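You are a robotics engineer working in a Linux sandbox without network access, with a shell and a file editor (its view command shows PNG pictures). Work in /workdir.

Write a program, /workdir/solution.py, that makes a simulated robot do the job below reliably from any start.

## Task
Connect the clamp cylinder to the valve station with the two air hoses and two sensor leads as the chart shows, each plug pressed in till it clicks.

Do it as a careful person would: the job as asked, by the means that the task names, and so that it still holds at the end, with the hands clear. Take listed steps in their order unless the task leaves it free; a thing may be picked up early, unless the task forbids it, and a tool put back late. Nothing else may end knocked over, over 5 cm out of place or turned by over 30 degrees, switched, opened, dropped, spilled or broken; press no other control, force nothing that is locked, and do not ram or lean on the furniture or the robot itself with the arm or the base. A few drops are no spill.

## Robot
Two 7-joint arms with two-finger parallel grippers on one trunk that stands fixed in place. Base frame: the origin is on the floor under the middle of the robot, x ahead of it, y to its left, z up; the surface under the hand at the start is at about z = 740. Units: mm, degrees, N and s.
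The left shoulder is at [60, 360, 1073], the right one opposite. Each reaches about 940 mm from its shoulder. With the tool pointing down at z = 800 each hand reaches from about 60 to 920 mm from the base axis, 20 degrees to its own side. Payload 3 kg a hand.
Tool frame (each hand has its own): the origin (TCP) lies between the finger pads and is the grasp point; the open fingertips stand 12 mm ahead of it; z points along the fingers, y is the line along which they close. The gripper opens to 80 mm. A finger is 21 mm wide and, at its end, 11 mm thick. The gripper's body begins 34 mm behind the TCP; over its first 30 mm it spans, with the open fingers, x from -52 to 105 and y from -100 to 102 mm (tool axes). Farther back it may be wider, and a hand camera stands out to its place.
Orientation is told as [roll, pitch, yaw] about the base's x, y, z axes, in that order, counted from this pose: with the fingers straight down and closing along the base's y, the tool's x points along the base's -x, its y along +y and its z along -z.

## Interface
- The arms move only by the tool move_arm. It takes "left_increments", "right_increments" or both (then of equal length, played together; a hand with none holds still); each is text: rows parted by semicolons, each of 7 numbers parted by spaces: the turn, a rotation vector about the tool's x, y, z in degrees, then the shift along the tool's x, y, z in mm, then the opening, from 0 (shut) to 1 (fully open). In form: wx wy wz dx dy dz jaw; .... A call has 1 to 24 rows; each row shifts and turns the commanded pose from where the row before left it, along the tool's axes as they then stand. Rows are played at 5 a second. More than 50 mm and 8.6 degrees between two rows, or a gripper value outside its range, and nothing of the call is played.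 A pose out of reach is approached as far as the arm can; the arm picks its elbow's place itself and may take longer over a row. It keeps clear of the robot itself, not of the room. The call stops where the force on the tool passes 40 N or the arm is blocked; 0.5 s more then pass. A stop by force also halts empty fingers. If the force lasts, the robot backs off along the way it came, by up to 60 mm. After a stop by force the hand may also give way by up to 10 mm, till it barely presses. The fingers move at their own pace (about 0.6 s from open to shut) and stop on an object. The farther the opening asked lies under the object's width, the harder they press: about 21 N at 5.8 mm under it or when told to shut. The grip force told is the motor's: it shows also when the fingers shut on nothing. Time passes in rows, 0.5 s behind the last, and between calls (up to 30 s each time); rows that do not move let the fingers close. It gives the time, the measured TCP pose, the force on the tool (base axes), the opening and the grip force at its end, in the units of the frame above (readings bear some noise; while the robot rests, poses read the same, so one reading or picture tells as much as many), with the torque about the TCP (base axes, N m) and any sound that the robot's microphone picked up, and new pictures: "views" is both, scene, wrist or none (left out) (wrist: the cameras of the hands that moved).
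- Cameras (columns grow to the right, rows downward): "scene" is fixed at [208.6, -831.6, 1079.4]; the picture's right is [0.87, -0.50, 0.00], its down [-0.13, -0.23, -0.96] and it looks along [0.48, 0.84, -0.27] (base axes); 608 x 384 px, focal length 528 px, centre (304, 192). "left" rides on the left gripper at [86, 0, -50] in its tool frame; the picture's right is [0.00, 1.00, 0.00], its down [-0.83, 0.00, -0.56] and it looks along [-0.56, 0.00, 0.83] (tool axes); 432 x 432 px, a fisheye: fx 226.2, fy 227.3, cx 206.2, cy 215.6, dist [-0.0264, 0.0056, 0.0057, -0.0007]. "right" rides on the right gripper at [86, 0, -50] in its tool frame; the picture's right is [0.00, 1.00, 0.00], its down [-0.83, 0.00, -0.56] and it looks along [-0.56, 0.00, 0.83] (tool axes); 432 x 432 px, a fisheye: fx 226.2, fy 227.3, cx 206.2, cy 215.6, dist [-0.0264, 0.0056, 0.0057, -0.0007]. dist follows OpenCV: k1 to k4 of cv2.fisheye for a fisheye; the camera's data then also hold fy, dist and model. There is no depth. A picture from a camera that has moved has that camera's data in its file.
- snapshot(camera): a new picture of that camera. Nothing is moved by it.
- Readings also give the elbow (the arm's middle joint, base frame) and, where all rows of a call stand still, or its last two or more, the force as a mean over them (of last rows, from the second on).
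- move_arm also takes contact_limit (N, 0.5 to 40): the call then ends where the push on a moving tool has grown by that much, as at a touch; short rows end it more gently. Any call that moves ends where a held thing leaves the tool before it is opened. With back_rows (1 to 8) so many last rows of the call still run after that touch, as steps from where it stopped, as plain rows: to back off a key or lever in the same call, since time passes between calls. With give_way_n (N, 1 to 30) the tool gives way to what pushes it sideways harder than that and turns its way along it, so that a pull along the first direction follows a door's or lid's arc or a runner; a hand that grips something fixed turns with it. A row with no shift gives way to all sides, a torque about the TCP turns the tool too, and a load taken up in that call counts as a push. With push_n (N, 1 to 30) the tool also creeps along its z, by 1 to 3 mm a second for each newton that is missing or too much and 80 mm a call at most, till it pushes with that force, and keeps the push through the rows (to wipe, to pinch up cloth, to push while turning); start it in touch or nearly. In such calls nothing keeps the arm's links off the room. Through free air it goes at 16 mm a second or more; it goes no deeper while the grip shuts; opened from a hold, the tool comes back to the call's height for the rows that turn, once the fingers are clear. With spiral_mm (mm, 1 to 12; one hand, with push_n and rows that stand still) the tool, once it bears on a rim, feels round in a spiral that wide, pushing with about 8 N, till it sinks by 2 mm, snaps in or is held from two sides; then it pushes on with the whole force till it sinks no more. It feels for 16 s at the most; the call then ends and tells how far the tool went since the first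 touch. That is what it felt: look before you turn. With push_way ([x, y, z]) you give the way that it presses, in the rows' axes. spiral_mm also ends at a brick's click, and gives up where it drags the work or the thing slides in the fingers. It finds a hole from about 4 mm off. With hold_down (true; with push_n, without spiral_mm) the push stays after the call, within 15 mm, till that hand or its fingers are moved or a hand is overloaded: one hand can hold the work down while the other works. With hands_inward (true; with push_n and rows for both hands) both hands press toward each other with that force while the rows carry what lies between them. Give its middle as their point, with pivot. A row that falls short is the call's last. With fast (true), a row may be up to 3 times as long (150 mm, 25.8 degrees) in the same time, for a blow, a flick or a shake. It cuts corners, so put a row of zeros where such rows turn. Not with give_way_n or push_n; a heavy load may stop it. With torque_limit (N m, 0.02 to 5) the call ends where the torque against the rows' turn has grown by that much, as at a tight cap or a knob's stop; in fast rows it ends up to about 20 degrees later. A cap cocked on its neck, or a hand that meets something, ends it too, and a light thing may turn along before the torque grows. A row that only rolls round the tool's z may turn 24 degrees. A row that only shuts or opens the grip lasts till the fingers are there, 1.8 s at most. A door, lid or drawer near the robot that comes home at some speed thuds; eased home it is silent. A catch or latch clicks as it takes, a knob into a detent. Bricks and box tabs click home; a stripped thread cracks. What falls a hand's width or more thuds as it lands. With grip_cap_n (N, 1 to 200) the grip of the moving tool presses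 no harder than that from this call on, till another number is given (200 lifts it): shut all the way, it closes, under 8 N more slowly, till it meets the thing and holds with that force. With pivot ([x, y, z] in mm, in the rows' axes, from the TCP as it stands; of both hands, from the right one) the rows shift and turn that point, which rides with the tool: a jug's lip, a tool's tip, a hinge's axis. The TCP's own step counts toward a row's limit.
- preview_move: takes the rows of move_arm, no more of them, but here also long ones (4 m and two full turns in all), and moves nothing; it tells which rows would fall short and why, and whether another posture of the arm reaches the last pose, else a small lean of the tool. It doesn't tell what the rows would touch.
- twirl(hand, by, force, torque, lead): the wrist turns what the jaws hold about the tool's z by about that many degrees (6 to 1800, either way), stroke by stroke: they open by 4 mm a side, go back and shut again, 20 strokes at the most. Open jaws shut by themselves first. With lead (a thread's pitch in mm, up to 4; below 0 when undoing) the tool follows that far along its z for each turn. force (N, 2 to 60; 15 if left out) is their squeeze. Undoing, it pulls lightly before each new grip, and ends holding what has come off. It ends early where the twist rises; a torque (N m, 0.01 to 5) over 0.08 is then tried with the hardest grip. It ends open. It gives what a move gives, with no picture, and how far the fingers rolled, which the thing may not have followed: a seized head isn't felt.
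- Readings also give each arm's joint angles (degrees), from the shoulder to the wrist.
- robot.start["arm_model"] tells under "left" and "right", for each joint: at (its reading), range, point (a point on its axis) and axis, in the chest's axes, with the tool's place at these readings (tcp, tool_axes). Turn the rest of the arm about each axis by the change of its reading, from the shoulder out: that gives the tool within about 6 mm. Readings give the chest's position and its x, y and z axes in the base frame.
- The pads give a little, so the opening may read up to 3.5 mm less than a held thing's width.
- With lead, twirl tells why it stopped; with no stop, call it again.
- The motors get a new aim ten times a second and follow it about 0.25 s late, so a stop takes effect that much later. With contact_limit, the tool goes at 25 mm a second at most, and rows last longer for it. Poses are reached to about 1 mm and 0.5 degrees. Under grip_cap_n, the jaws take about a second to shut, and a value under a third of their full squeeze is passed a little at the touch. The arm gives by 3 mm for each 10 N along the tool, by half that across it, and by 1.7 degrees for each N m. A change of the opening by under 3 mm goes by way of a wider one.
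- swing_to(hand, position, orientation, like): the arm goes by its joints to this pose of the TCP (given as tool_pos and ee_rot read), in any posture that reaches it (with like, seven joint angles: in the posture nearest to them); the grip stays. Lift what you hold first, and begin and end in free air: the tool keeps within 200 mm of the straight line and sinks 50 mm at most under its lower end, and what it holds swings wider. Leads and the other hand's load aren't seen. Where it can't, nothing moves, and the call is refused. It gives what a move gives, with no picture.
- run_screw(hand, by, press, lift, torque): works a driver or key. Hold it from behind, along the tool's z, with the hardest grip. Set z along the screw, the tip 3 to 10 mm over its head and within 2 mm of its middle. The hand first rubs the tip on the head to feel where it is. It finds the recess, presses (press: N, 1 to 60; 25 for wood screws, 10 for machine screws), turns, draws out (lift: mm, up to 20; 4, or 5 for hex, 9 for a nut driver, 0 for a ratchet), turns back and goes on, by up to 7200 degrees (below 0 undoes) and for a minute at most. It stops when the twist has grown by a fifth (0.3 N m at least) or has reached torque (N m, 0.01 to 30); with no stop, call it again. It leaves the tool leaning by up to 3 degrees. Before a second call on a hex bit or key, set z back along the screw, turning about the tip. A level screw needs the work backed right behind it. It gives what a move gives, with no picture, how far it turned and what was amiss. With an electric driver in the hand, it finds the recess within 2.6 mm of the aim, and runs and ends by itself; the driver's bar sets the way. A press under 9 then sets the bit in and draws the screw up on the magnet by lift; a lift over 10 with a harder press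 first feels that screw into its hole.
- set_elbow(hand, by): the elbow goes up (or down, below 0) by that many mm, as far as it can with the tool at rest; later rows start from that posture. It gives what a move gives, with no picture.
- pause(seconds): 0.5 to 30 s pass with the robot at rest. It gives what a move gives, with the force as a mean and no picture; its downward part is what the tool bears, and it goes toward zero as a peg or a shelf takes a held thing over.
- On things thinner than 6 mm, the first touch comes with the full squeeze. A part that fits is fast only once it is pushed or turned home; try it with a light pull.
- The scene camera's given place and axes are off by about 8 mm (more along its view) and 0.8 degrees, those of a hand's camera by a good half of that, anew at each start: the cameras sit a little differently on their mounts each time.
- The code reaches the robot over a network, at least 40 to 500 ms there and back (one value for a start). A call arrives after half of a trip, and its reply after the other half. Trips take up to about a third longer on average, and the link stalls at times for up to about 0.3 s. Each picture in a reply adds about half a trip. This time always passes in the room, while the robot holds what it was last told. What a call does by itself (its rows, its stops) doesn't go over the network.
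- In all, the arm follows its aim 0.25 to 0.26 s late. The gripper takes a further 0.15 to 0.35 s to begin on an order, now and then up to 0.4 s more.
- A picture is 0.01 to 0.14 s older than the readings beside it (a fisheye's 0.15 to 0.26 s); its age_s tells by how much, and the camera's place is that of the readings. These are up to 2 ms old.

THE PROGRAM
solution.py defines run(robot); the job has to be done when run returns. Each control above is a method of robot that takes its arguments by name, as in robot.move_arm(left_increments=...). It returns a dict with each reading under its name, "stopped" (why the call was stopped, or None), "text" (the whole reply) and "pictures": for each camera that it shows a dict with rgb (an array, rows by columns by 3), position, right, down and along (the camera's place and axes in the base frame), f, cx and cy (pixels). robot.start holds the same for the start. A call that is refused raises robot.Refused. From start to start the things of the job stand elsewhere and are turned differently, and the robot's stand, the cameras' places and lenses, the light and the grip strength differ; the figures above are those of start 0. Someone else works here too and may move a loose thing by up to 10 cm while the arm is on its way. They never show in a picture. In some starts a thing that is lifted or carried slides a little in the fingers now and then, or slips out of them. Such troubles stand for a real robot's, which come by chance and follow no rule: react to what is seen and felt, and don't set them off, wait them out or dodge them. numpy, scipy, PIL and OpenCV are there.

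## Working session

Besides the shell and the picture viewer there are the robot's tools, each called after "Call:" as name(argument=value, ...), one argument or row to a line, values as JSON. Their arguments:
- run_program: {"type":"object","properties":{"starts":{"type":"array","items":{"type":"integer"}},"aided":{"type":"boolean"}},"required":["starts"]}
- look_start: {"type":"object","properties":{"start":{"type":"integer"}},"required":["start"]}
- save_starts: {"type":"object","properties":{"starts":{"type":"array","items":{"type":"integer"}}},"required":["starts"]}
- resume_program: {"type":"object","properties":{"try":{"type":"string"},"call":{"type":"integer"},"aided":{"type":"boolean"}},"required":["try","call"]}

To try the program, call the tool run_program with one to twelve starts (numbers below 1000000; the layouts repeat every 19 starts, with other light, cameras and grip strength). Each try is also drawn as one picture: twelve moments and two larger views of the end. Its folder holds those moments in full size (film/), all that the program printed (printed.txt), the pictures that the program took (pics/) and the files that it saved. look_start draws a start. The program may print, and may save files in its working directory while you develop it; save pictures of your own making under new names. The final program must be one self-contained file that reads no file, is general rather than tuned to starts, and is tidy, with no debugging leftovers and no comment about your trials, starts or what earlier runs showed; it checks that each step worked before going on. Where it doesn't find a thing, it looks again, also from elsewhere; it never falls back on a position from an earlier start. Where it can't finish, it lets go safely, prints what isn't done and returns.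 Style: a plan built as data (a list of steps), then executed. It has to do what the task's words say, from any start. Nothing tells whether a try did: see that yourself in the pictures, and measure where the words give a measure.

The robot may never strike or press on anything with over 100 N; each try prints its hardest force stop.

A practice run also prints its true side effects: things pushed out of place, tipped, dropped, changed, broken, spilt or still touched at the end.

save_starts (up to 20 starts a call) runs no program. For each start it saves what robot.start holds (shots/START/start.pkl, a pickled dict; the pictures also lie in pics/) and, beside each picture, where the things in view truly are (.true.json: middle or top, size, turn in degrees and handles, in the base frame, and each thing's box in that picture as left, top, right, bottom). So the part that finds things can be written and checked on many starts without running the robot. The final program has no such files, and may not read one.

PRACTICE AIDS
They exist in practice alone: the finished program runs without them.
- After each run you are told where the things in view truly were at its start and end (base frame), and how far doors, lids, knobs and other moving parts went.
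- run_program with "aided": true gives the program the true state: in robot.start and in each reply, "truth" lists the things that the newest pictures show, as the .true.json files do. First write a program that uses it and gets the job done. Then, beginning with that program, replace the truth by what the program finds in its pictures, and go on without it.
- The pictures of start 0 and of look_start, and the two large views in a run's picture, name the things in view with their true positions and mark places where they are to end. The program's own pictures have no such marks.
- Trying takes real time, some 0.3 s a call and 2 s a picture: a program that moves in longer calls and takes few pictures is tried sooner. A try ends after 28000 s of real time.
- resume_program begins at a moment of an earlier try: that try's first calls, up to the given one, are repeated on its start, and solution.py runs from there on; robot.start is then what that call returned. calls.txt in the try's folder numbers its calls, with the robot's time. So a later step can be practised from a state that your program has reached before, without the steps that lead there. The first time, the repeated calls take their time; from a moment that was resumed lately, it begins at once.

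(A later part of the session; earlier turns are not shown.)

Call:
run_program(
  starts=[46,50,51,52,56,57,58,59,60,61,62,63],
  aided=true,
)

```text
start 46: the program ran to its end; ended at 1493 s after 666 calls; force stops 0; side effects: none; picture: runs/020_start46/film.png
truly, at the start (base frame, mm): air hose middle [585.0, 75.0, 745.0]; hose plug middle [585.0, 336.0, 747.0], turned 179.0 degrees; hose plug middle [578.0, -186.0, 747.0], turned -9.0 degrees; air hose middle [577.0, 94.0, 743.0]; hose plug middle [648.0, 397.0, 747.0], turned -18.0 degrees; hose plug middle [520.0, -212.0, 747.0], turned -180.0 degrees; sensor lead middle [507.0, 135.0, 743.0]; sensor plug middle [515.0, 396.0, 747.0], turned -13.0 degrees; sensor plug middle [498.0, -125.0, 747.0], turned -13.0 degrees; sensor lead middle [438.0, 0.0, 743.0]; sensor plug middle [480.0, 207.0, 747.0], turned -14.0 degrees; sensor plug middle [395.0, -206.0, 747.0], turned -14.0 degrees
truly, at the end (base frame, mm): air hose middle [669.0, 85.0, 924.0]; hose plug middle [665.0, 225.0, 801.0], turned -70.0 degrees; hose plug middle [665.0, -55.0, 801.0], turned -112.0 degrees; air hose middle [667.0, -14.0, 935.0]; hose plug middle [665.0, 175.0, 801.0], turned 6.0 degrees; hose plug middle [665.0, -205.0, 801.0], turned -158.0 degrees; sensor lead middle [652.0, -15.0, 920.0]; sensor plug middle [665.0, 125.0, 803.0], turned 27.0 degrees; sensor plug middle [665.0, -155.0, 803.0], turned 135.0 degrees; sensor lead middle [666.0, -15.0, 908.0]; sensor plug middle [664.0, 75.0, 803.0], turned 2.0 degrees; sensor plug middle [665.0, -105.0, 803.0], turned 176.0 degrees
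connect line 1: the left hand did not get hold
connect line 2: the plug has slipped from the left hand
connect line 2: the blue plugs cannot be laid ready
All eight plugs have clicked in.

start 50: the program ran to its end; ended at 746 s after 368 calls; force stops 0; side effects: none; picture: runs/020_start50/film.png
truly, at the start (base frame, mm): air hose middle [686.0, -15.0, 743.0]; hose plug middle [696.0, 247.0, 747.0], turned -8.0 degrees; hose plug middle [671.0, -276.0, 747.0], turned -13.0 degrees; air hose middle [701.0, 106.0, 748.0]; hose plug middle [755.0, 413.0, 747.0], turned 175.0 degrees; hose plug middle [656.0, -202.0, 748.0], turned -7.0 degrees; sensor lead middle [516.0, 67.0, 743.0]; sensor plug middle [537.0, 327.0, 747.0], turned -16.0 degrees; sensor plug middle [495.0, -193.0, 747.0], turned -16.0 degrees; sensor lead middle [546.0, -18.0, 743.0]; sensor plug middle [556.0, 192.0, 747.0], turned -6.0 degrees; sensor plug middle [536.0, -229.0, 747.0], turned -5.0 degrees
truly, at the end (base frame, mm): air hose middle [778.0, 84.0, 922.0]; hose plug middle [765.0, 225.0, 801.0], turned 3.0 degrees; hose plug middle [765.0, -55.0, 801.0], turned -178.0 degrees; air hose middle [781.0, -15.0, 934.0]; hose plug middle [765.0, 175.0, 801.0], turned -170.0 degrees; hose plug middle [765.0, -205.0, 801.0], turned -11.0 degrees; sensor lead middle [776.0, -7.0, 846.0]; sensor plug middle [765.0, 125.0, 803.0], turned -1.0 degrees; sensor plug middle [765.0, -155.0, 803.0], turned 179.0 degrees; sensor lead middle [778.0, -8.0, 905.0]; sensor plug middle [766.0, 75.0, 803.0], turned 0.0 degrees; sensor plug middle [765.0, -105.0, 803.0], turned 167.0 degrees
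All eight plugs have clicked in.

start 51: the program ran to its end; ended at 925 s after 439 calls; force stops 0; side effects: none; picture: runs/020_start51/film.png
truly, at the start (base frame, mm): air hose middle [634.0, 66.0, 745.0]; hose plug middle [647.0, 328.0, 747.0], turned -37.0 degrees; hose plug middle [611.0, -195.0, 747.0], turned -4.0 degrees; air hose middle [505.0, 8.0, 744.0]; hose plug middle [506.0, 319.0, 747.0], turned -15.0 degrees; hose plug middle [492.0, -304.0, 747.0], turned -110.0 degrees; sensor lead middle [640.0, -131.0, 743.0]; sensor plug middle [611.0, 127.0, 747.0], turned -2.0 degrees; sensor plug middle [660.0, -391.0, 747.0], turned -10.0 degrees; sensor lead middle [472.0, 7.0, 743.0]; sensor plug middle [543.0, 202.0, 747.0], turned 148.0 degrees; sensor plug middle [429.0, -198.0, 747.0], turned -13.0 degrees; connection chart middle [894.0, 32.0, 873.0], turned -81.0 degrees
truly, at the end (base frame, mm): air hose middle [733.0, 35.0, 922.0]; hose plug middle [715.0, 175.0, 801.0], turned -55.0 degrees; hose plug middle [715.0, -105.0, 801.0], turned -127.0 degrees; air hose middle [718.0, -66.0, 935.0]; hose plug middle [715.0, 125.0, 801.0], turned 4.0 degrees; hose plug middle [715.0, -255.0, 801.0], turned -176.0 degrees; sensor lead middle [739.0, -52.0, 871.0]; sensor plug middle [715.0, 75.0, 803.0], turned -23.0 degrees; sensor plug middle [715.0, -205.0, 803.0], turned -153.0 degrees; sensor lead middle [729.0, -54.0, 904.0]; sensor plug middle [715.0, 25.0, 803.0], turned 22.0 degrees; sensor plug middle [715.0, -155.0, 803.0], turned 156.0 degrees
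connect line 1: the plug has slipped from the left hand
All eight plugs have clicked in.

start 52: the program ran to its end; ended at 1213 s after 562 calls; force stops 0; side effects: none; picture: runs/020_start52/film.png
truly, at the start (base frame, mm): air hose middle [581.0, 11.0, 743.0]; hose plug middle [582.0, 273.0, 747.0], turned -15.0 degrees; hose plug middle [580.0, -251.0, 747.0], turned -18.0 degrees; air hose middle [503.0, -18.0, 744.0]; hose plug middle [529.0, 293.0, 747.0], turned -23.0 degrees; hose plug middle [479.0, -328.0, 747.0], turned 3.0 degrees; sensor lead middle [477.0, 11.0, 743.0]; sensor plug middle [459.0, 271.0, 747.0], turned -9.0 degrees; sensor plug middle [506.0, -247.0, 747.0], turned -3.0 degrees; sensor lead middle [421.0, -92.0, 743.0]; sensor plug middle [404.0, 117.0, 747.0], turned 2.0 degrees; sensor plug middle [439.0, -302.0, 747.0], turned 2.0 degrees
truly, at the end (base frame, mm): air hose middle [672.0, -15.0, 923.0]; hose plug middle [665.0, 125.0, 801.0], turned 1.0 degrees; hose plug middle [665.0, -155.0, 801.0], turned -173.0 degrees; air hose middle [670.0, -115.0, 935.0]; hose plug middle [665.0, 75.0, 801.0], turned 0.0 degrees; hose plug middle [665.0, -305.0, 801.0], turned -179.0 degrees; sensor lead middle [649.0, -103.0, 793.0]; sensor plug middle [665.0, 25.0, 802.0], turned 0.0 degrees; sensor plug middle [665.0, -255.0, 803.0], turned -179.0 degrees; sensor lead middle [665.0, -102.0, 903.0]; sensor plug middle [665.0, -25.0, 802.0], turned 91.0 degrees; sensor plug middle [665.0, -205.0, 803.0], turned 89.0 degrees
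connect line 3: the plug has slipped from the right hand
connect line 3: there is no way to shift the black plug
All eight plugs have clicked in.

start 56: the program ran to its end; ended at 940 s after 438 calls; force stops 0; side effects: none; picture: runs/020_start56/film.png
truly, at the start (base frame, mm): air hose middle [594.0, -79.0, 745.0]; hose plug middle [536.0, 173.0, 747.0], turned 20.0 degrees; hose plug middle [609.0, -340.0, 747.0], turned -178.0 degrees; air hose middle [584.0, -28.0, 743.0]; hose plug middle [604.0, 282.0, 747.0], turned -170.0 degrees; hose plug middle [563.0, -338.0, 747.0], turned -11.0 degrees; sensor lead middle [455.0, 6.0, 743.0]; sensor plug middle [503.0, 262.0, 747.0], turned -22.0 degrees; sensor plug middle [407.0, -250.0, 747.0], turned -22.0 degrees; sensor lead middle [395.0, -3.0, 743.0]; sensor plug middle [430.0, 204.0, 747.0], turned -12.0 degrees; sensor plug middle [359.0, -211.0, 747.0], turned -12.0 degrees; connection chart middle [869.0, -97.0, 873.0], turned -82.0 degrees
truly, at the end (base frame, mm): air hose middle [674.0, 34.0, 922.0]; hose plug middle [665.0, 175.0, 801.0], turned 19.0 degrees; hose plug middle [665.0, -105.0, 801.0], turned 158.0 degrees; air hose middle [669.0, -66.0, 935.0]; hose plug middle [665.0, 125.0, 801.0], turned 1.0 degrees; hose plug middle [665.0, -256.0, 801.0], turned -176.0 degrees; sensor lead middle [647.0, -69.0, 816.0]; sensor plug middle [665.0, 75.0, 803.0], turned -2.0 degrees; sensor plug middle [665.0, -205.0, 803.0], turned 179.0 degrees; sensor lead middle [670.0, -64.0, 907.0]; sensor plug middle [665.0, 25.0, 803.0], turned 86.0 degrees; sensor plug middle [665.0, -155.0, 804.0], turned 80.0 degrees; connection chart middle [869.0, -97.0, 873.0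], turned -82.0 degrees
connect line 3: the plug has slipped from the left hand
All eight plugs have clicked in.

start 57: the program ran to its end; ended at 1177 s after 559 calls; force stops 0; side effects: none; picture: runs/020_start57/film.png
truly, at the start (base frame, mm): air hose middle [644.0, -157.0, 743.0]; hose plug middle [687.0, 101.0, 747.0], turned -26.0 degrees; hose plug middle [601.0, -416.0, 747.0], turned -168.0 degrees; air hose middle [707.0, -113.0, 743.0]; hose plug middle [717.0, 199.0, 747.0], turned -10.0 degrees; hose plug middle [697.0, -425.0, 747.0], turned -12.0 degrees; sensor lead middle [544.0, -47.0, 743.0]; sensor plug middle [498.0, 203.0, 747.0], turned 175.0 degrees; sensor plug middle [608.0, -296.0, 747.0], turned 4.0 degrees; sensor lead middle [562.0, -76.0, 744.0]; sensor plug middle [564.0, 134.0, 747.0], turned -179.0 degrees; sensor plug middle [551.0, -285.0, 747.0], turned -4.0 degrees
truly, at the end (base frame, mm): air hose middle [771.0, -63.0, 923.0]; hose plug middle [765.0, 75.0, 801.0], turned -135.0 degrees; hose plug middle [765.0, -205.0, 801.0], turned -55.0 degrees; air hose middle [770.0, -165.0, 935.0]; hose plug middle [765.0, 25.0, 801.0], turned 0.0 degrees; hose plug middle [766.0, -355.0, 802.0], turned -178.0 degrees; sensor lead middle [767.0, -139.0, 846.0]; sensor plug middle [765.0, -25.0, 803.0], turned 111.0 degrees; sensor plug middle [766.0, -305.0, 803.0], turned 112.0 degrees; sensor lead middle [772.0, -163.0, 907.0]; sensor plug middle [765.0, -75.0, 804.0], turned 23.0 degrees; sensor plug middle [765.0, -255.0, 803.0], turned 157.0 degrees
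connect line 1: the plug has slipped from the left hand
connect line 3: a move was refused: it found no way there
connect line 4: the left hand fell short of its goal
All eight plugs have clicked in.

start 58: the program ran to its end; ended at 815 s after 429 calls; force stops 0; side effects: none; picture: runs/020_start58/film.png
truly, at the start (base frame, mm): air hose middle [661.0, 90.0, 743.0]; hose plug middle [629.0, 350.0, 747.0], turned 3.0 degrees; hose plug middle [692.0, -170.0, 747.0], turned 8.0 degrees; air hose middle [607.0, -50.0, 745.0]; hose plug middle [667.0, 256.0, 748.0], turned -106.0 degrees; hose plug middle [561.0, -358.0, 747.0], turned -10.0 degrees; sensor lead middle [523.0, 45.0, 743.0]; sensor plug middle [559.0, 303.0, 747.0], turned -20.0 degrees; sensor plug middle [486.0, -213.0, 747.0], turned -19.0 degrees; sensor lead middle [488.0, 33.0, 743.0]; sensor plug middle [524.0, 241.0, 747.0], turned -13.0 degrees; sensor plug middle [451.0, -174.0, 747.0], turned -13.0 degrees; connection chart middle [962.0, 17.0, 873.0], turned -81.0 degrees
truly, at the end (base frame, mm): air hose middle [771.0, 35.0, 923.0]; hose plug middle [765.0, 175.0, 801.0], turned -1.0 degrees; hose plug middle [765.0, -105.0, 801.0], turned 180.0 degrees; air hose middle [775.0, -65.0, 935.0]; hose plug middle [765.0, 125.0, 801.0], turned 0.0 degrees; hose plug middle [765.0, -255.0, 801.0], turned -179.0 degrees; sensor lead middle [754.0, -82.0, 813.0]; sensor plug middle [765.0, 75.0, 803.0], turned -66.0 degrees; sensor plug middle [766.0, -205.0, 803.0], turned -132.0 degrees; sensor lead middle [769.0, -64.0, 908.0]; sensor plug middle [765.0, 25.0, 803.0], turned -1.0 degrees; sensor plug middle [765.0, -155.0, 803.0], turned -180.0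 degrees
connect line 3: a move was refused: it found no way there
connect line 4: the plug has slipped from the left hand
All eight plugs have clicked in.

start 59: the program ran to its end; ended at 3078 s after 1549 calls; force stops 1, the hardest at 40 N; side effects: none; picture: runs/020_start59/film.png
truly, at the start (base frame, mm): air hose middle [547.0, -61.0, 745.0]; hose plug middle [577.0, 198.0, 747.0], turned 8.0 degrees; hose plug middle [478.0, -311.0, 747.0], turned -26.0 degrees; air hose middle [466.0, -44.0, 746.0]; hose plug middle [423.0, 259.0, 747.0], turned 1.0 degrees; hose plug middle [595.0, -320.0, 747.0], turned -142.0 degrees; sensor lead middle [558.0, -77.0, 743.0]; sensor plug middle [507.0, 174.0, 747.0], turned -177.0 degrees; sensor plug middle [617.0, -324.0, 747.0], turned 30.0 degrees; sensor lead middle [481.0, 33.0, 743.0]; sensor plug middle [491.0, 243.0, 747.0], turned -6.0 degrees; sensor plug middle [469.0, -176.0, 747.0], turned 136.0 degrees; connection chart middle [850.0, -80.0, 873.0], turned -94.0 degrees
truly, at the end (base frame, mm): air hose middle [681.0, 35.0, 922.0]; hose plug middle [665.0, 175.0, 801.0], turned -24.0 degrees; hose plug middle [665.0, -105.0, 801.0], turned -155.0 degrees; air hose middle [687.0, -65.0, 933.0]; hose plug middle [666.0, 125.0, 801.0], turned 0.0 degrees; hose plug middle [665.0, -255.0, 801.0], turned 176.0 degrees; sensor lead middle [685.0, -59.0, 920.0]; sensor plug middle [665.0, 75.0, 803.0], turned 22.0 degrees; sensor plug middle [665.0, -205.0, 803.0], turned 163.0 degrees; sensor lead middle [651.0, -91.0, 861.0]; sensor plug middle [666.0, -155.0, 803.0], turned -21.0 degrees; sensor plug middle [666.0, 25.0, 803.0], turned -1.0 degrees; connection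 chart middle [850.0, -80.0, 873.0], turned -94.0 degrees
connect line 3: the plug has slipped from the left hand
connect line 3: a black plug is not to be seen
connect line 3: the right hand did not get hold
connect line 3: a black plug is not to be seen
connect line 4: a black plug is not to be seen
connect line 4: a black plug is not to be seen
connect line 4: stopped in row 13 (left hand): the force on the tool changed by as much as was asked
connect line 4: there is no way to shift the black plug
connect line 4: there is no way to shift the black plug
connect line 4: there is no way to shift the black plug
connect line 1: there is no way to shift the black plug
connect line 1: there is no way to shift the black plug
connect line 1: the left hand did not get hold
connect line 1: there is no way to shift the black plug
connect line 1: there is no way to shift the black plug
connect line 1: there is no way to shift the black plug
connect line 2: there is no way to shift the black plug
connect line 2: there is no way to shift the black plug
connect line 2: the black plug is no longer where it was
connect line 2: the black plug is no longer where it was
connect line 2: the black plug is no longer where it was
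connect line 2: stopped in row 17 (right hand): the held thing left the tool
connect line 3: the black plug does not click into S1
connect line 3: stopped in row 5 (right hand): the held thing left the tool
connect line 3: the black plug does not click into S1
connect line 3: the right hand fell short of its goal
All eight plugs have clicked in.

start 60: the program ran to its end; ended at 2679 s after 1212 calls; force stops 5, the hardest at 40 N; side effects: none; picture: runs/020_start60/film.png
truly, at the start (base frame, mm): air hose middle [655.0, 41.0, 745.0]; hose plug middle [670.0, 302.0, 747.0], turned -4.0 degrees; hose plug middle [608.0, -216.0, 747.0], turned 169.0 degrees; air hose middle [627.0, -24.0, 743.0]; hose plug middle [579.0, 284.0, 747.0], turned -4.0 degrees; hose plug middle [662.0, -333.0, 747.0], turned -1.0 degrees; sensor lead middle [475.0, 58.0, 743.0]; sensor plug middle [532.0, 312.0, 747.0], turned -23.0 degrees; sensor plug middle [419.0, -196.0, 747.0], turned -23.0 degrees; sensor lead middle [504.0, 49.0, 745.0]; sensor plug middle [470.0, 256.0, 747.0], turned 8.0 degrees; sensor plug middle [500.0, -158.0, 747.0], turned 171.0 degrees
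truly, at the end (base frame, mm): air hose middle [730.0, 34.0, 922.0]; hose plug middle [715.0, 175.0, 801.0], turned 25.0 degrees; hose plug middle [715.0, -105.0, 801.0], turned 157.0 degrees; air hose middle [731.0, -61.0, 935.0]; hose plug middle [715.0, 125.0, 802.0], turned 18.0 degrees; hose plug middle [715.0, -255.0, 801.0], turned -159.0 degrees; sensor lead middle [729.0, -62.0, 922.0]; sensor plug middle [714.0, 75.0, 803.0], turned -3.0 degrees; sensor plug middle [715.0, -205.0, 803.0], turned -180.0 degrees; sensor lead middle [722.0, -65.0, 906.0]; sensor plug middle [715.0, 25.0, 803.0], turned 68.0 degrees; sensor plug middle [715.0, -155.0, 803.0], turned 115.0 degrees
connect line 2: the plug has slipped from the left hand
connect line 2: the right hand did not get hold
connect line 2: the blue plugs cannot be laid ready
connect line 2: the blue plugs cannot be laid ready
connect line 2: the blue plugs cannot be laid ready
connect line 3: the plug has slipped from the left hand
All eight plugs have clicked in.

start 61: the program ran to its end; ended at 1169 s after 509 calls; force stops 0; side effects: none; picture: runs/020_start61/film.png
truly, at the start (base frame, mm): air hose middle [701.0, 27.0, 743.0]; hose plug middle [709.0, 289.0, 747.0], turned -17.0 degrees; hose plug middle [692.0, -235.0, 747.0], turned -19.0 degrees; air hose middle [578.0, -52.0, 743.0]; hose plug middle [567.0, 259.0, 747.0], turned 3.0 degrees; hose plug middle [589.0, -364.0, 747.0], turned -1.0 degrees; sensor lead middle [626.0, -167.0, 743.0]; sensor plug middle [659.0, 91.0, 747.0], turned -19.0 degrees; sensor plug middle [594.0, -426.0, 747.0], turned -18.0 degrees; sensor lead middle [537.0, -20.0, 743.0]; sensor plug middle [558.0, 189.0, 747.0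], turned 0.0 degrees; sensor plug middle [516.0, -229.0, 747.0], turned -1.0 degrees; connection chart middle [950.0, -50.0, 873.0], turned -97.0 degrees
truly, at the end (base frame, mm): air hose middle [787.0, -23.0, 918.0]; hose plug middle [765.0, 125.0, 801.0], turned 3.0 degrees; hose plug middle [765.0, -155.0, 801.0], turned 93.0 degrees; air hose middle [767.0, -115.0, 935.0]; hose plug middle [765.0, 75.0, 801.0], turned 2.0 degrees; hose plug middle [765.0, -305.0, 801.0], turned 177.0 degrees; sensor lead middle [791.0, -103.0, 906.0]; sensor plug middle [765.0, 25.0, 803.0], turned 26.0 degrees; sensor plug middle [764.0, -255.0, 803.0], turned 157.0 degrees; sensor lead middle [785.0, -99.0, 902.0]; sensor plug middle [765.0, -25.0, 803.0], turned 22.0 degrees; sensor plug middle [765.0, -205.0, 803.0], turned -159.0 degrees
connect line 1: the plug has slipped from the right hand
connect line 3: a move was refused: it found no way there
connect line 3: stopped in row 10 (left hand): the held thing left the tool
All eight plugs have clicked in.

start 62: the program ran to its end; ended at 1510 s after 635 calls; force stops 0; side effects: none; picture: runs/020_start62/film.png
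truly, at the start (base frame, mm): air hose middle [573.0, 31.0, 743.0]; hose plug middle [569.0, 291.0, 747.0], turned -12.0 degrees; hose plug middle [582.0, -229.0, 747.0], turned -14.0 degrees; air hose middle [564.0, -20.0, 745.0]; hose plug middle [604.0, 289.0, 747.0], turned 172.0 degrees; hose plug middle [536.0, -331.0, 747.0], turned -4.0 degrees; sensor lead middle [604.0, -101.0, 743.0]; sensor plug middle [619.0, 159.0, 747.0], turned -14.0 degrees; sensor plug middle [589.0, -361.0, 747.0], turned -14.0 degrees; sensor lead middle [545.0, 22.0, 743.0]; sensor plug middle [549.0, 232.0, 747.0], turned -2.0 degrees; sensor plug middle [536.0, -188.0, 747.0], turned 178.0 degrees; connection chart middle [955.0, -1.0, 873.0], turned -99.0 degrees
truly, at the end (base frame, mm): air hose middle [780.0, -20.0, 921.0]; hose plug middle [765.0, 125.0, 801.0], turned -3.0 degrees; hose plug middle [765.0, -155.0, 801.0], turned 179.0 degrees; air hose middle [784.0, -115.0, 934.0]; hose plug middle [765.0, 75.0, 801.0], turned -22.0 degrees; hose plug middle [765.0, -305.0, 801.0], turned -160.0 degrees; sensor lead middle [793.0, -99.0, 906.0]; sensor plug middle [765.0, 25.0, 803.0], turned -1.0 degrees; sensor plug middle [765.0, -255.0, 803.0], turned 180.0 degrees; sensor lead middle [781.0, -92.0, 895.0]; sensor plug middle [765.0, -25.0, 803.0], turned 93.0 degrees; sensor plug middle [765.0, -205.0, 803.0], turned 137.0 degrees
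connect line 3: a move was refused: it found no way there
connect line 3: the plug has slipped from the right hand
connect line 3: there is no way to shift the black plug
connect line 3: the right hand fell short of its goal
All eight plugs have clicked in.

start 63: the program ran to its end; ended at 1307 s after 610 calls; force stops 0; side effects: none; picture: runs/020_start63/film.png
truly, at the start (base frame, mm): air hose middle [617.0, -99.0, 747.0]; hose plug middle [537.0, 151.0, 747.0], turned 16.0 degrees; hose plug middle [699.0, -348.0, 747.0], turned -159.0 degrees; air hose middle [648.0, -127.0, 743.0]; hose plug middle [640.0, 185.0, 747.0], turned -2.0 degrees; hose plug middle [653.0, -439.0, 747.0], turned -3.0 degrees; sensor lead middle [560.0, -10.0, 744.0]; sensor plug middle [598.0, 247.0, 747.0], turned -7.0 degrees; sensor plug middle [513.0, -267.0, 747.0], turned 178.0 degrees; sensor lead middle [528.0, -156.0, 743.0]; sensor plug middle [517.0, 53.0, 747.0], turned 179.0 degrees; sensor plug middle [565.0, -363.0, 747.0], turned 9.0 degrees
truly, at the end (base frame, mm): air hose middle [773.0, -66.0, 921.0]; hose plug middle [765.0, 75.0, 801.0], turned 89.0 degrees; hose plug middle [765.0, -205.0, 801.0], turned 95.0 degrees; air hose middle [771.0, -165.0, 935.0]; hose plug middle [765.0, 25.0, 801.0], turned 0.0 degrees; hose plug middle [765.0, -355.0, 801.0], turned 178.0 degrees; sensor lead middle [775.0, -160.0, 922.0]; sensor plug middle [765.0, -25.0, 803.0], turned 22.0 degrees; sensor plug middle [765.0, -305.0, 803.0], turned 157.0 degrees; sensor lead middle [771.0, -153.0, 904.0]; sensor plug middle [765.0, -75.0, 803.0], turned 45.0 degrees; sensor plug middle [765.0, -255.0, 803.0], turned 159.0 degrees
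connect line 1: stopped in row 16 (left hand): the held thing left the tool
connect line 4: the plug has slipped from the right hand
connect line 4: there is no way to shift the black plug
All eight plugs have clicked in.
```

```bash
cd /workdir; ls; ls runs | tail -30; cat dev/build.sh; cat dev/lg.sh; wc -l src/*.py
```

```text
__pycache__
dev
pics
runs
shots
solution.py
src
start0
tmp
015_start47
015_start48
015_start49
015_start50
015_start51
015_start52
015_start53
015_start54
015_start55
016_start7
017_start26
017_start45
017_start64
017_start7
018_start26
018_start45
018_start7
019_start50
020_start46
020_start50
020_start51
020_start52
020_start56
020_start57
020_start58
020_start59
020_start60
020_start61
020_start62
020_start63
#!/bin/bash
# build.sh [final]
cd /workdir
if [ "$1" = final ]; then cat src/*.py | grep -v '#dev$' > solution.py; else cat src/*.py dev/tail.py > solution.py; fi
python3 -m py_compile solution.py && wc -l solution.py; rm -rf __pycache__
#!/bin/bash
# lg.sh run_dir : compact log
sed -E 's/array\(//g; s/([0-9]\.[0-9])[0-9]+/\1/g; s/ +/ /g; s/; the commanded pose.*//; s/, 747\.0? ?//g; s/ ?:? it sank and bears.*//' /workdir/runs/$1/log.txt | cut -c1-${W:-140}
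   84 src/a_head.py
   94 src/b_view.py
  117 src/c_arm.py
  113 src/d_device.py
  255 src/e_table.py
   33 src/f_chart.py
  162 src/g_room.py
  528 src/h_job.py
 1386 total
```

```bash
cd /workdir; cat src/a_head.py src/b_view.py src/c_arm.py
```

```text
"""Connect the clamp cylinder to the valve station as the chart shows.

Lengths are in mm and angles in degrees, in the base frame unless said otherwise.
A "line" is an air hose or a sensor lead, and is named by its colour.
"""
import itertools
import math
from contextlib import suppress
from dataclasses import dataclass, replace

import cv2
import numpy as np
from scipy.optimize import least_squares
from scipy.spatial.transform import Rotation

AHEAD, LEFT, UP = np.eye(3)
SIDE = {"left": 1.0, "right": -1.0}
OTHER = {"left": "right", "right": "left"}
TABLE = 740.0


class Trouble(Exception):
    """A step did not come out as meant."""


class OutOfReach(Trouble):
    """A loose plug lies where no hand can get at it."""


# ---------------------------------------------------------------- geometry

def unit(v):
    v = np.asarray(v, float)
    return v / (np.linalg.norm(v) + 1e-12)


def distance(a, b):
    return float(np.linalg.norm(np.subtract(a, b)))


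def heading(angle):
    return np.array([math.cos(math.radians(angle)), math.sin(math.radians(angle)), 0.0])


def angle_of(v):
    return math.degrees(math.atan2(v[1], v[0]))


def wrap(angle):
    return (angle + 180.0) % 360.0 - 180.0


def turn(axis, angle):
    return Rotation.from_rotvec(unit(axis) * math.radians(angle)).as_matrix()


def at_height(point, z):
    return np.array([point[0], point[1], z])


@dataclass
class Pose:
    """A tool's place: its camera trails behind `yaw`, and its fingers lean toward `yaw` by `lean`."""

    at: np.ndarray
    yaw: float = 0.0
    lean: float = 0.0
    roll: float = 0.0

    @property
    def axes(self):
        return Rotation.from_euler("xyz", [self.roll, -self.lean, self.yaw], degrees=True).as_matrix() * [-1, 1, -1]

    def moved(self, shift):
        return replace(self, at=self.at + shift)

    def raised(self, z):
        return replace(self, at=at_height(self.at, max(self.at[2], z)))

    def swing(self, other):
        return math.hypot(other.yaw - self.yaw, other.lean - self.lean) + abs(other.roll - self.roll)

    def toward(self, other, share):
        return Pose(*(a + (b - a) * share for a, b in zip(vars(self).values(), vars(other).values())))


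# ---------------------------------------------------------------- cameras

LENS = np.array([86.0, 0.0, -50.0])
LENS_AXES = np.array([[0.0, 1.0, 0.0], [-0.8275, 0.0, -0.5614], [-0.5614, 0.0, 0.8275]])


class View:
    """A picture with its camera; `fix` is the mount's error (turn in rad, shift in mm)."""

    def __init__(self, picture, fix=None, opening=80.0):
        self.picture, self.opening = picture, opening
        self.rgb = picture["rgb"]
        u, _, vt = np.linalg.svd(np.array([picture[k] for k in ("right", "down", "along")], float))
        self.axes = u @ vt
        self.centre = np.array(picture["position"], float)
        self.tool = self.axes.T @ LENS_AXES
        self.tcp = self.centre - self.tool @ LENS
        if fix is not None:
            self.centre = self.centre + fix[3:6] @ self.axes
            self.axes = Rotation.from_rotvec(fix[:3]).as_matrix() @ self.axes
        self.focal = np.array([picture["f"], picture.get("fy", picture["f"])])
        self.middle = np.array([picture["cx"], picture["cy"]])
        self.dist = picture["dist"]

    def bend(self, t):
        k, t2 = self.dist, t * t
        return 1 + t2 * (k[0] + t2 * (k[1] + t2 * (k[2] + t2 * k[3])))

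    def pixel(self, points):
        q = (np.asarray(points, float) - self.centre) @ self.axes.T
        r = np.hypot(q[..., 0], q[..., 1]) + 1e-9
        t = np.arctan2(r, q[..., 2])
        return q[..., :2] * (t * self.bend(t) / r)[..., None] * self.focal + self.middle

    def ray(self, pixels):
        q = (np.asarray(pixels, float) - self.middle) / self.focal
        r = np.hypot(q[..., 0], q[..., 1]) + 1e-9
        t = r
        for _ in range(8):
            t = r / self.bend(t)
        return np.concatenate([q * (np.sin(t) / r)[..., None], np.cos(t)[..., None]], -1) @ self.axes

    def on_level(self, pixels, z):
        d = self.ray(pixels)
        return self.centre + d * ((z - self.centre[2]) / d[..., 2])[..., None]

    def sample(self, points, image=None):
        uv = self.pixel(points).astype(np.float32)
        return cv2.remap(self.rgb if image is None else image, uv[..., 0], uv[..., 1], cv2.INTER_LINEAR)

    def blocked(self, points, origin, axes, boxes):
        """Whether the lines of sight to `points` pass through any of the boxes (low corner, high corner)."""
        start = ((self.centre - origin) @ axes).astype(np.float32)
        d = ((points - self.centre) @ axes).astype(np.float32)
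        inverse = [1 / np.where(abs(d[..., k]) < 1e-6, 1e-6, d[..., k]) for k in range(3)]
        hit = np.zeros(points.shape[:-1], bool)
        for low, high in boxes:
            enter, leave = 0.0, 1.0
            for k in range(3):
                a, b = (low[k] - start[k]) * inverse[k], (high[k] - start[k]) * inverse[k]
                enter, leave = np.maximum(enter, np.minimum(a, b)), np.minimum(leave, np.maximum(a, b))
            hit |= enter < leave
        return hit

    def shows(self, points):
        """Whether points lie in the picture and are not behind the hand itself."""
        uv = self.pixel(points)
        inside = (uv > 2).all(-1) & (uv < np.array(self.rgb.shape[1::-1]) - 3).all(-1)
        inside &= np.linalg.norm(uv - self.middle, axis=-1) < 1.02 * self.focal[0]
        boxes, w = [((-52, -110, -100), (24, 110, -31))], self.opening / 2
        for near, far, z0, z1 in ((w - 2, w + 15, -12, 14), (w + 2, w + 32, -40, -5)):
            boxes += [((-13, near, z0), (13, far, z1)), ((-13, -far, z0), (13, -near, z1))]
        return inside & ~self.blocked(points, self.tcp, self.tool, boxes)


class Grid:
    """A level raster seen from above: rows run along `yaw`, columns to its left."""

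    def __init__(self, centre, half, step, yaw=0.0):
        self.centre, self.step = np.array(centre, float), step
        self.half = np.array([int(half[0] / step), int(half[1] / step)])
        self.axes = np.array([heading(yaw), heading(yaw + 90)])
        self.shape = tuple(2 * self.half + 1)

    def point(self, cells):
        return self.centre + ((np.asarray(cells, float) - self.half) * self.step) @ self.axes

    def cell(self, points):
        return (np.asarray(points, float) - self.centre) @ self.axes.T / self.step + self.half

    def points(self):
        return self.point(np.stack(np.indices(self.shape), -1))


# ---------------------------------------------------------------- arms

STILL = [0.0] * 6
AT_EASE = (10, 0, 0, 120, 0, 60, 10)
INWARD = (20, 0, -20, 0, 60, 10, -40)


def unwound(hand, pose):
    """The same pose, its yaw counted the way round that this hand's wrist can turn."""
    return replace(pose, yaw=SIDE[hand] * (wrap(pose.yaw * SIDE[hand] + 60) - 60))


class Arms:
    """Moves the hands through poses and keeps the newest readings."""

    def __init__(self, robot):
        self.robot = robot
        self.state = dict(robot.start)
        self.opening = {hand: float(robot.start[hand + "_width"]) for hand in SIDE}
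        self.fix = {hand: np.zeros(6) for hand in SIDE}
        self.clicks, self.jolted = 0, False  # a jolt may have pulled a plug off its latch

    def call(self, control, **arguments):
        try:
            reply = getattr(self.robot, control)(**arguments)
        except self.robot.Refused as refusal:
            raise Trouble(f"a move was refused: {refusal}") from refusal
        self.state.update(reply)
        heard = str(reply.get("heard"))
        self.clicks += "snap" in heard or "click" in heard
        self.jolted |= "pop" in heard
        if heard not in ('None', 'snap'): log('HEARD', heard, self.state['time_s'])  #dev
        return reply

    def pose(self, hand):
        roll, pitch, yaw = self.state[hand + "_ee_rot"]
        return unwound(hand, Pose(np.array(self.state[hand + "_tool_pos"], float), yaw, -pitch, roll))

    def width(self, hand):
        return self.state[hand + "_width"]

    def legs(self, hand, way, step, spin):
        """The legs from where a hand is through the poses of `way`, and how many rows lead up to each."""
        poses = [self.pose(hand)] + [unwound(hand, pose) for pose in way]
        legs = list(zip(poses, poses[1:]))
        return legs, np.cumsum([0.0] + [max(distance(a.at, b.at) / step, a.swing(b) / spin, 1e-6) for a, b in legs])

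    @staticmethod
    def rows(legs, marks, speeds):
        """One row for each of the relative `speeds`, which together run along the legs."""
        rows, last = [], legs[0][0]
        for s in np.cumsum(speeds) / np.sum(speeds) * marks[-1]:
            i = min(int(np.searchsorted(marks, s, "right")) - 1, len(legs) - 1)
            pose = legs[i][0].toward(legs[i][1], (s - marks[i]) / (marks[i + 1] - marks[i]))
            back = last.axes.T
            rows.append([*Rotation.from_matrix(back @ pose.axes).as_rotvec(degrees=True), *(back @ (pose.at - last.at))])
            last = pose
        return rows

    def text(self, hand, rows):
        jaw = min(1.0, self.opening[hand] / 80.0)
        return "; ".join(" ".join(f"{v:.4f}" for v in (*row, jaw)) for row in rows)

    def play(self, rows, **options):
        """Play rows for one or both hands; ends early where a call is stopped."""
        count = max(len(r) for r in rows.values())
        size = math.ceil(count / math.ceil(count / 24))
        for i in range(0, count, size):
            parts = {hand + "_increments": self.text(hand, r[i:i + size]) for hand, r in rows.items()}
            reply = self.call("move_arm", **parts, **options)
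            if reply["stopped"]:
                break
        return reply

    def expect_free(self, reply):
        if reply["stopped"]:
            self.jolted |= "left the tool" not in reply["stopped"]
            raise Trouble(reply["stopped"])

    def go(self, ways, step=40.0, spin=8.0, **options):
        """Move through free air, the hands in step with each other; every hand has to arrive."""
        legs = {hand: self.legs(hand, way, step, spin) for hand, way in ways.items()}
        length = max(marks[-1] for _, marks in legs.values())
        speeds = [0.4] + [1.0] * math.ceil(length - 1.1) + [0.5, 0.2]
        self.expect_free(self.play({hand: self.rows(*legs[hand], speeds) for hand in ways}, **options))
        for hand, way in ways.items():
            now, goal = self.pose(hand), unwound(hand, way[-1])
            if distance(now.at, goal.at) > 10 or now.swing(goal) > 6:
                log('SHORT', hand, now, goal, self.state[hand + '_joint angles'])  #dev
                raise Trouble(f"the {hand} hand fell short of its goal")

    def feel(self, hand, goal, step, limit=3.0):
        """Move slowly toward a pose, only as far as a light touch; tells whether the hand was stopped."""
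        legs, marks = self.legs(hand, [goal], step, 3.0)
        return bool(self.play({hand: self.rows(legs, marks, [1.0] * math.ceil(marks[-1]))}, contact_limit=limit)["stopped"])

    def swing(self, hand, goal, like=AT_EASE):
        """Go by the joints, which also puts the arm into a posture like the given one."""
        orientation = [goal.roll, -goal.lean, goal.yaw]
        self.expect_free(self.call("swing_to", hand=hand, position=goal.at.tolist(), orientation=orientation, like=list(like)))

    def tuck_elbow(self, hand):
        """Tip the elbow inward and down; only then can the wrist lean the hand far ahead close to the shoulder."""
        self.swing(hand, self.pose(hand), np.add(self.state[hand + "_joint angles"], INWARD).tolist())
        self.expect_free(self.call("set_elbow", hand=hand, by=-60))

    def jaw(self, hand, opening):
        self.opening[hand] = opening
        self.play({hand: [STILL] * 3})
        return self.width(hand)

    def look(self, *hands):
        """New views from the cameras of these hands, once they have come to rest."""
        self.call("pause", seconds=0.5)
        return [View(self.robot.snapshot(camera=hand)["pictures"][hand], self.fix[hand], self.width(hand)) for hand in hands]
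```

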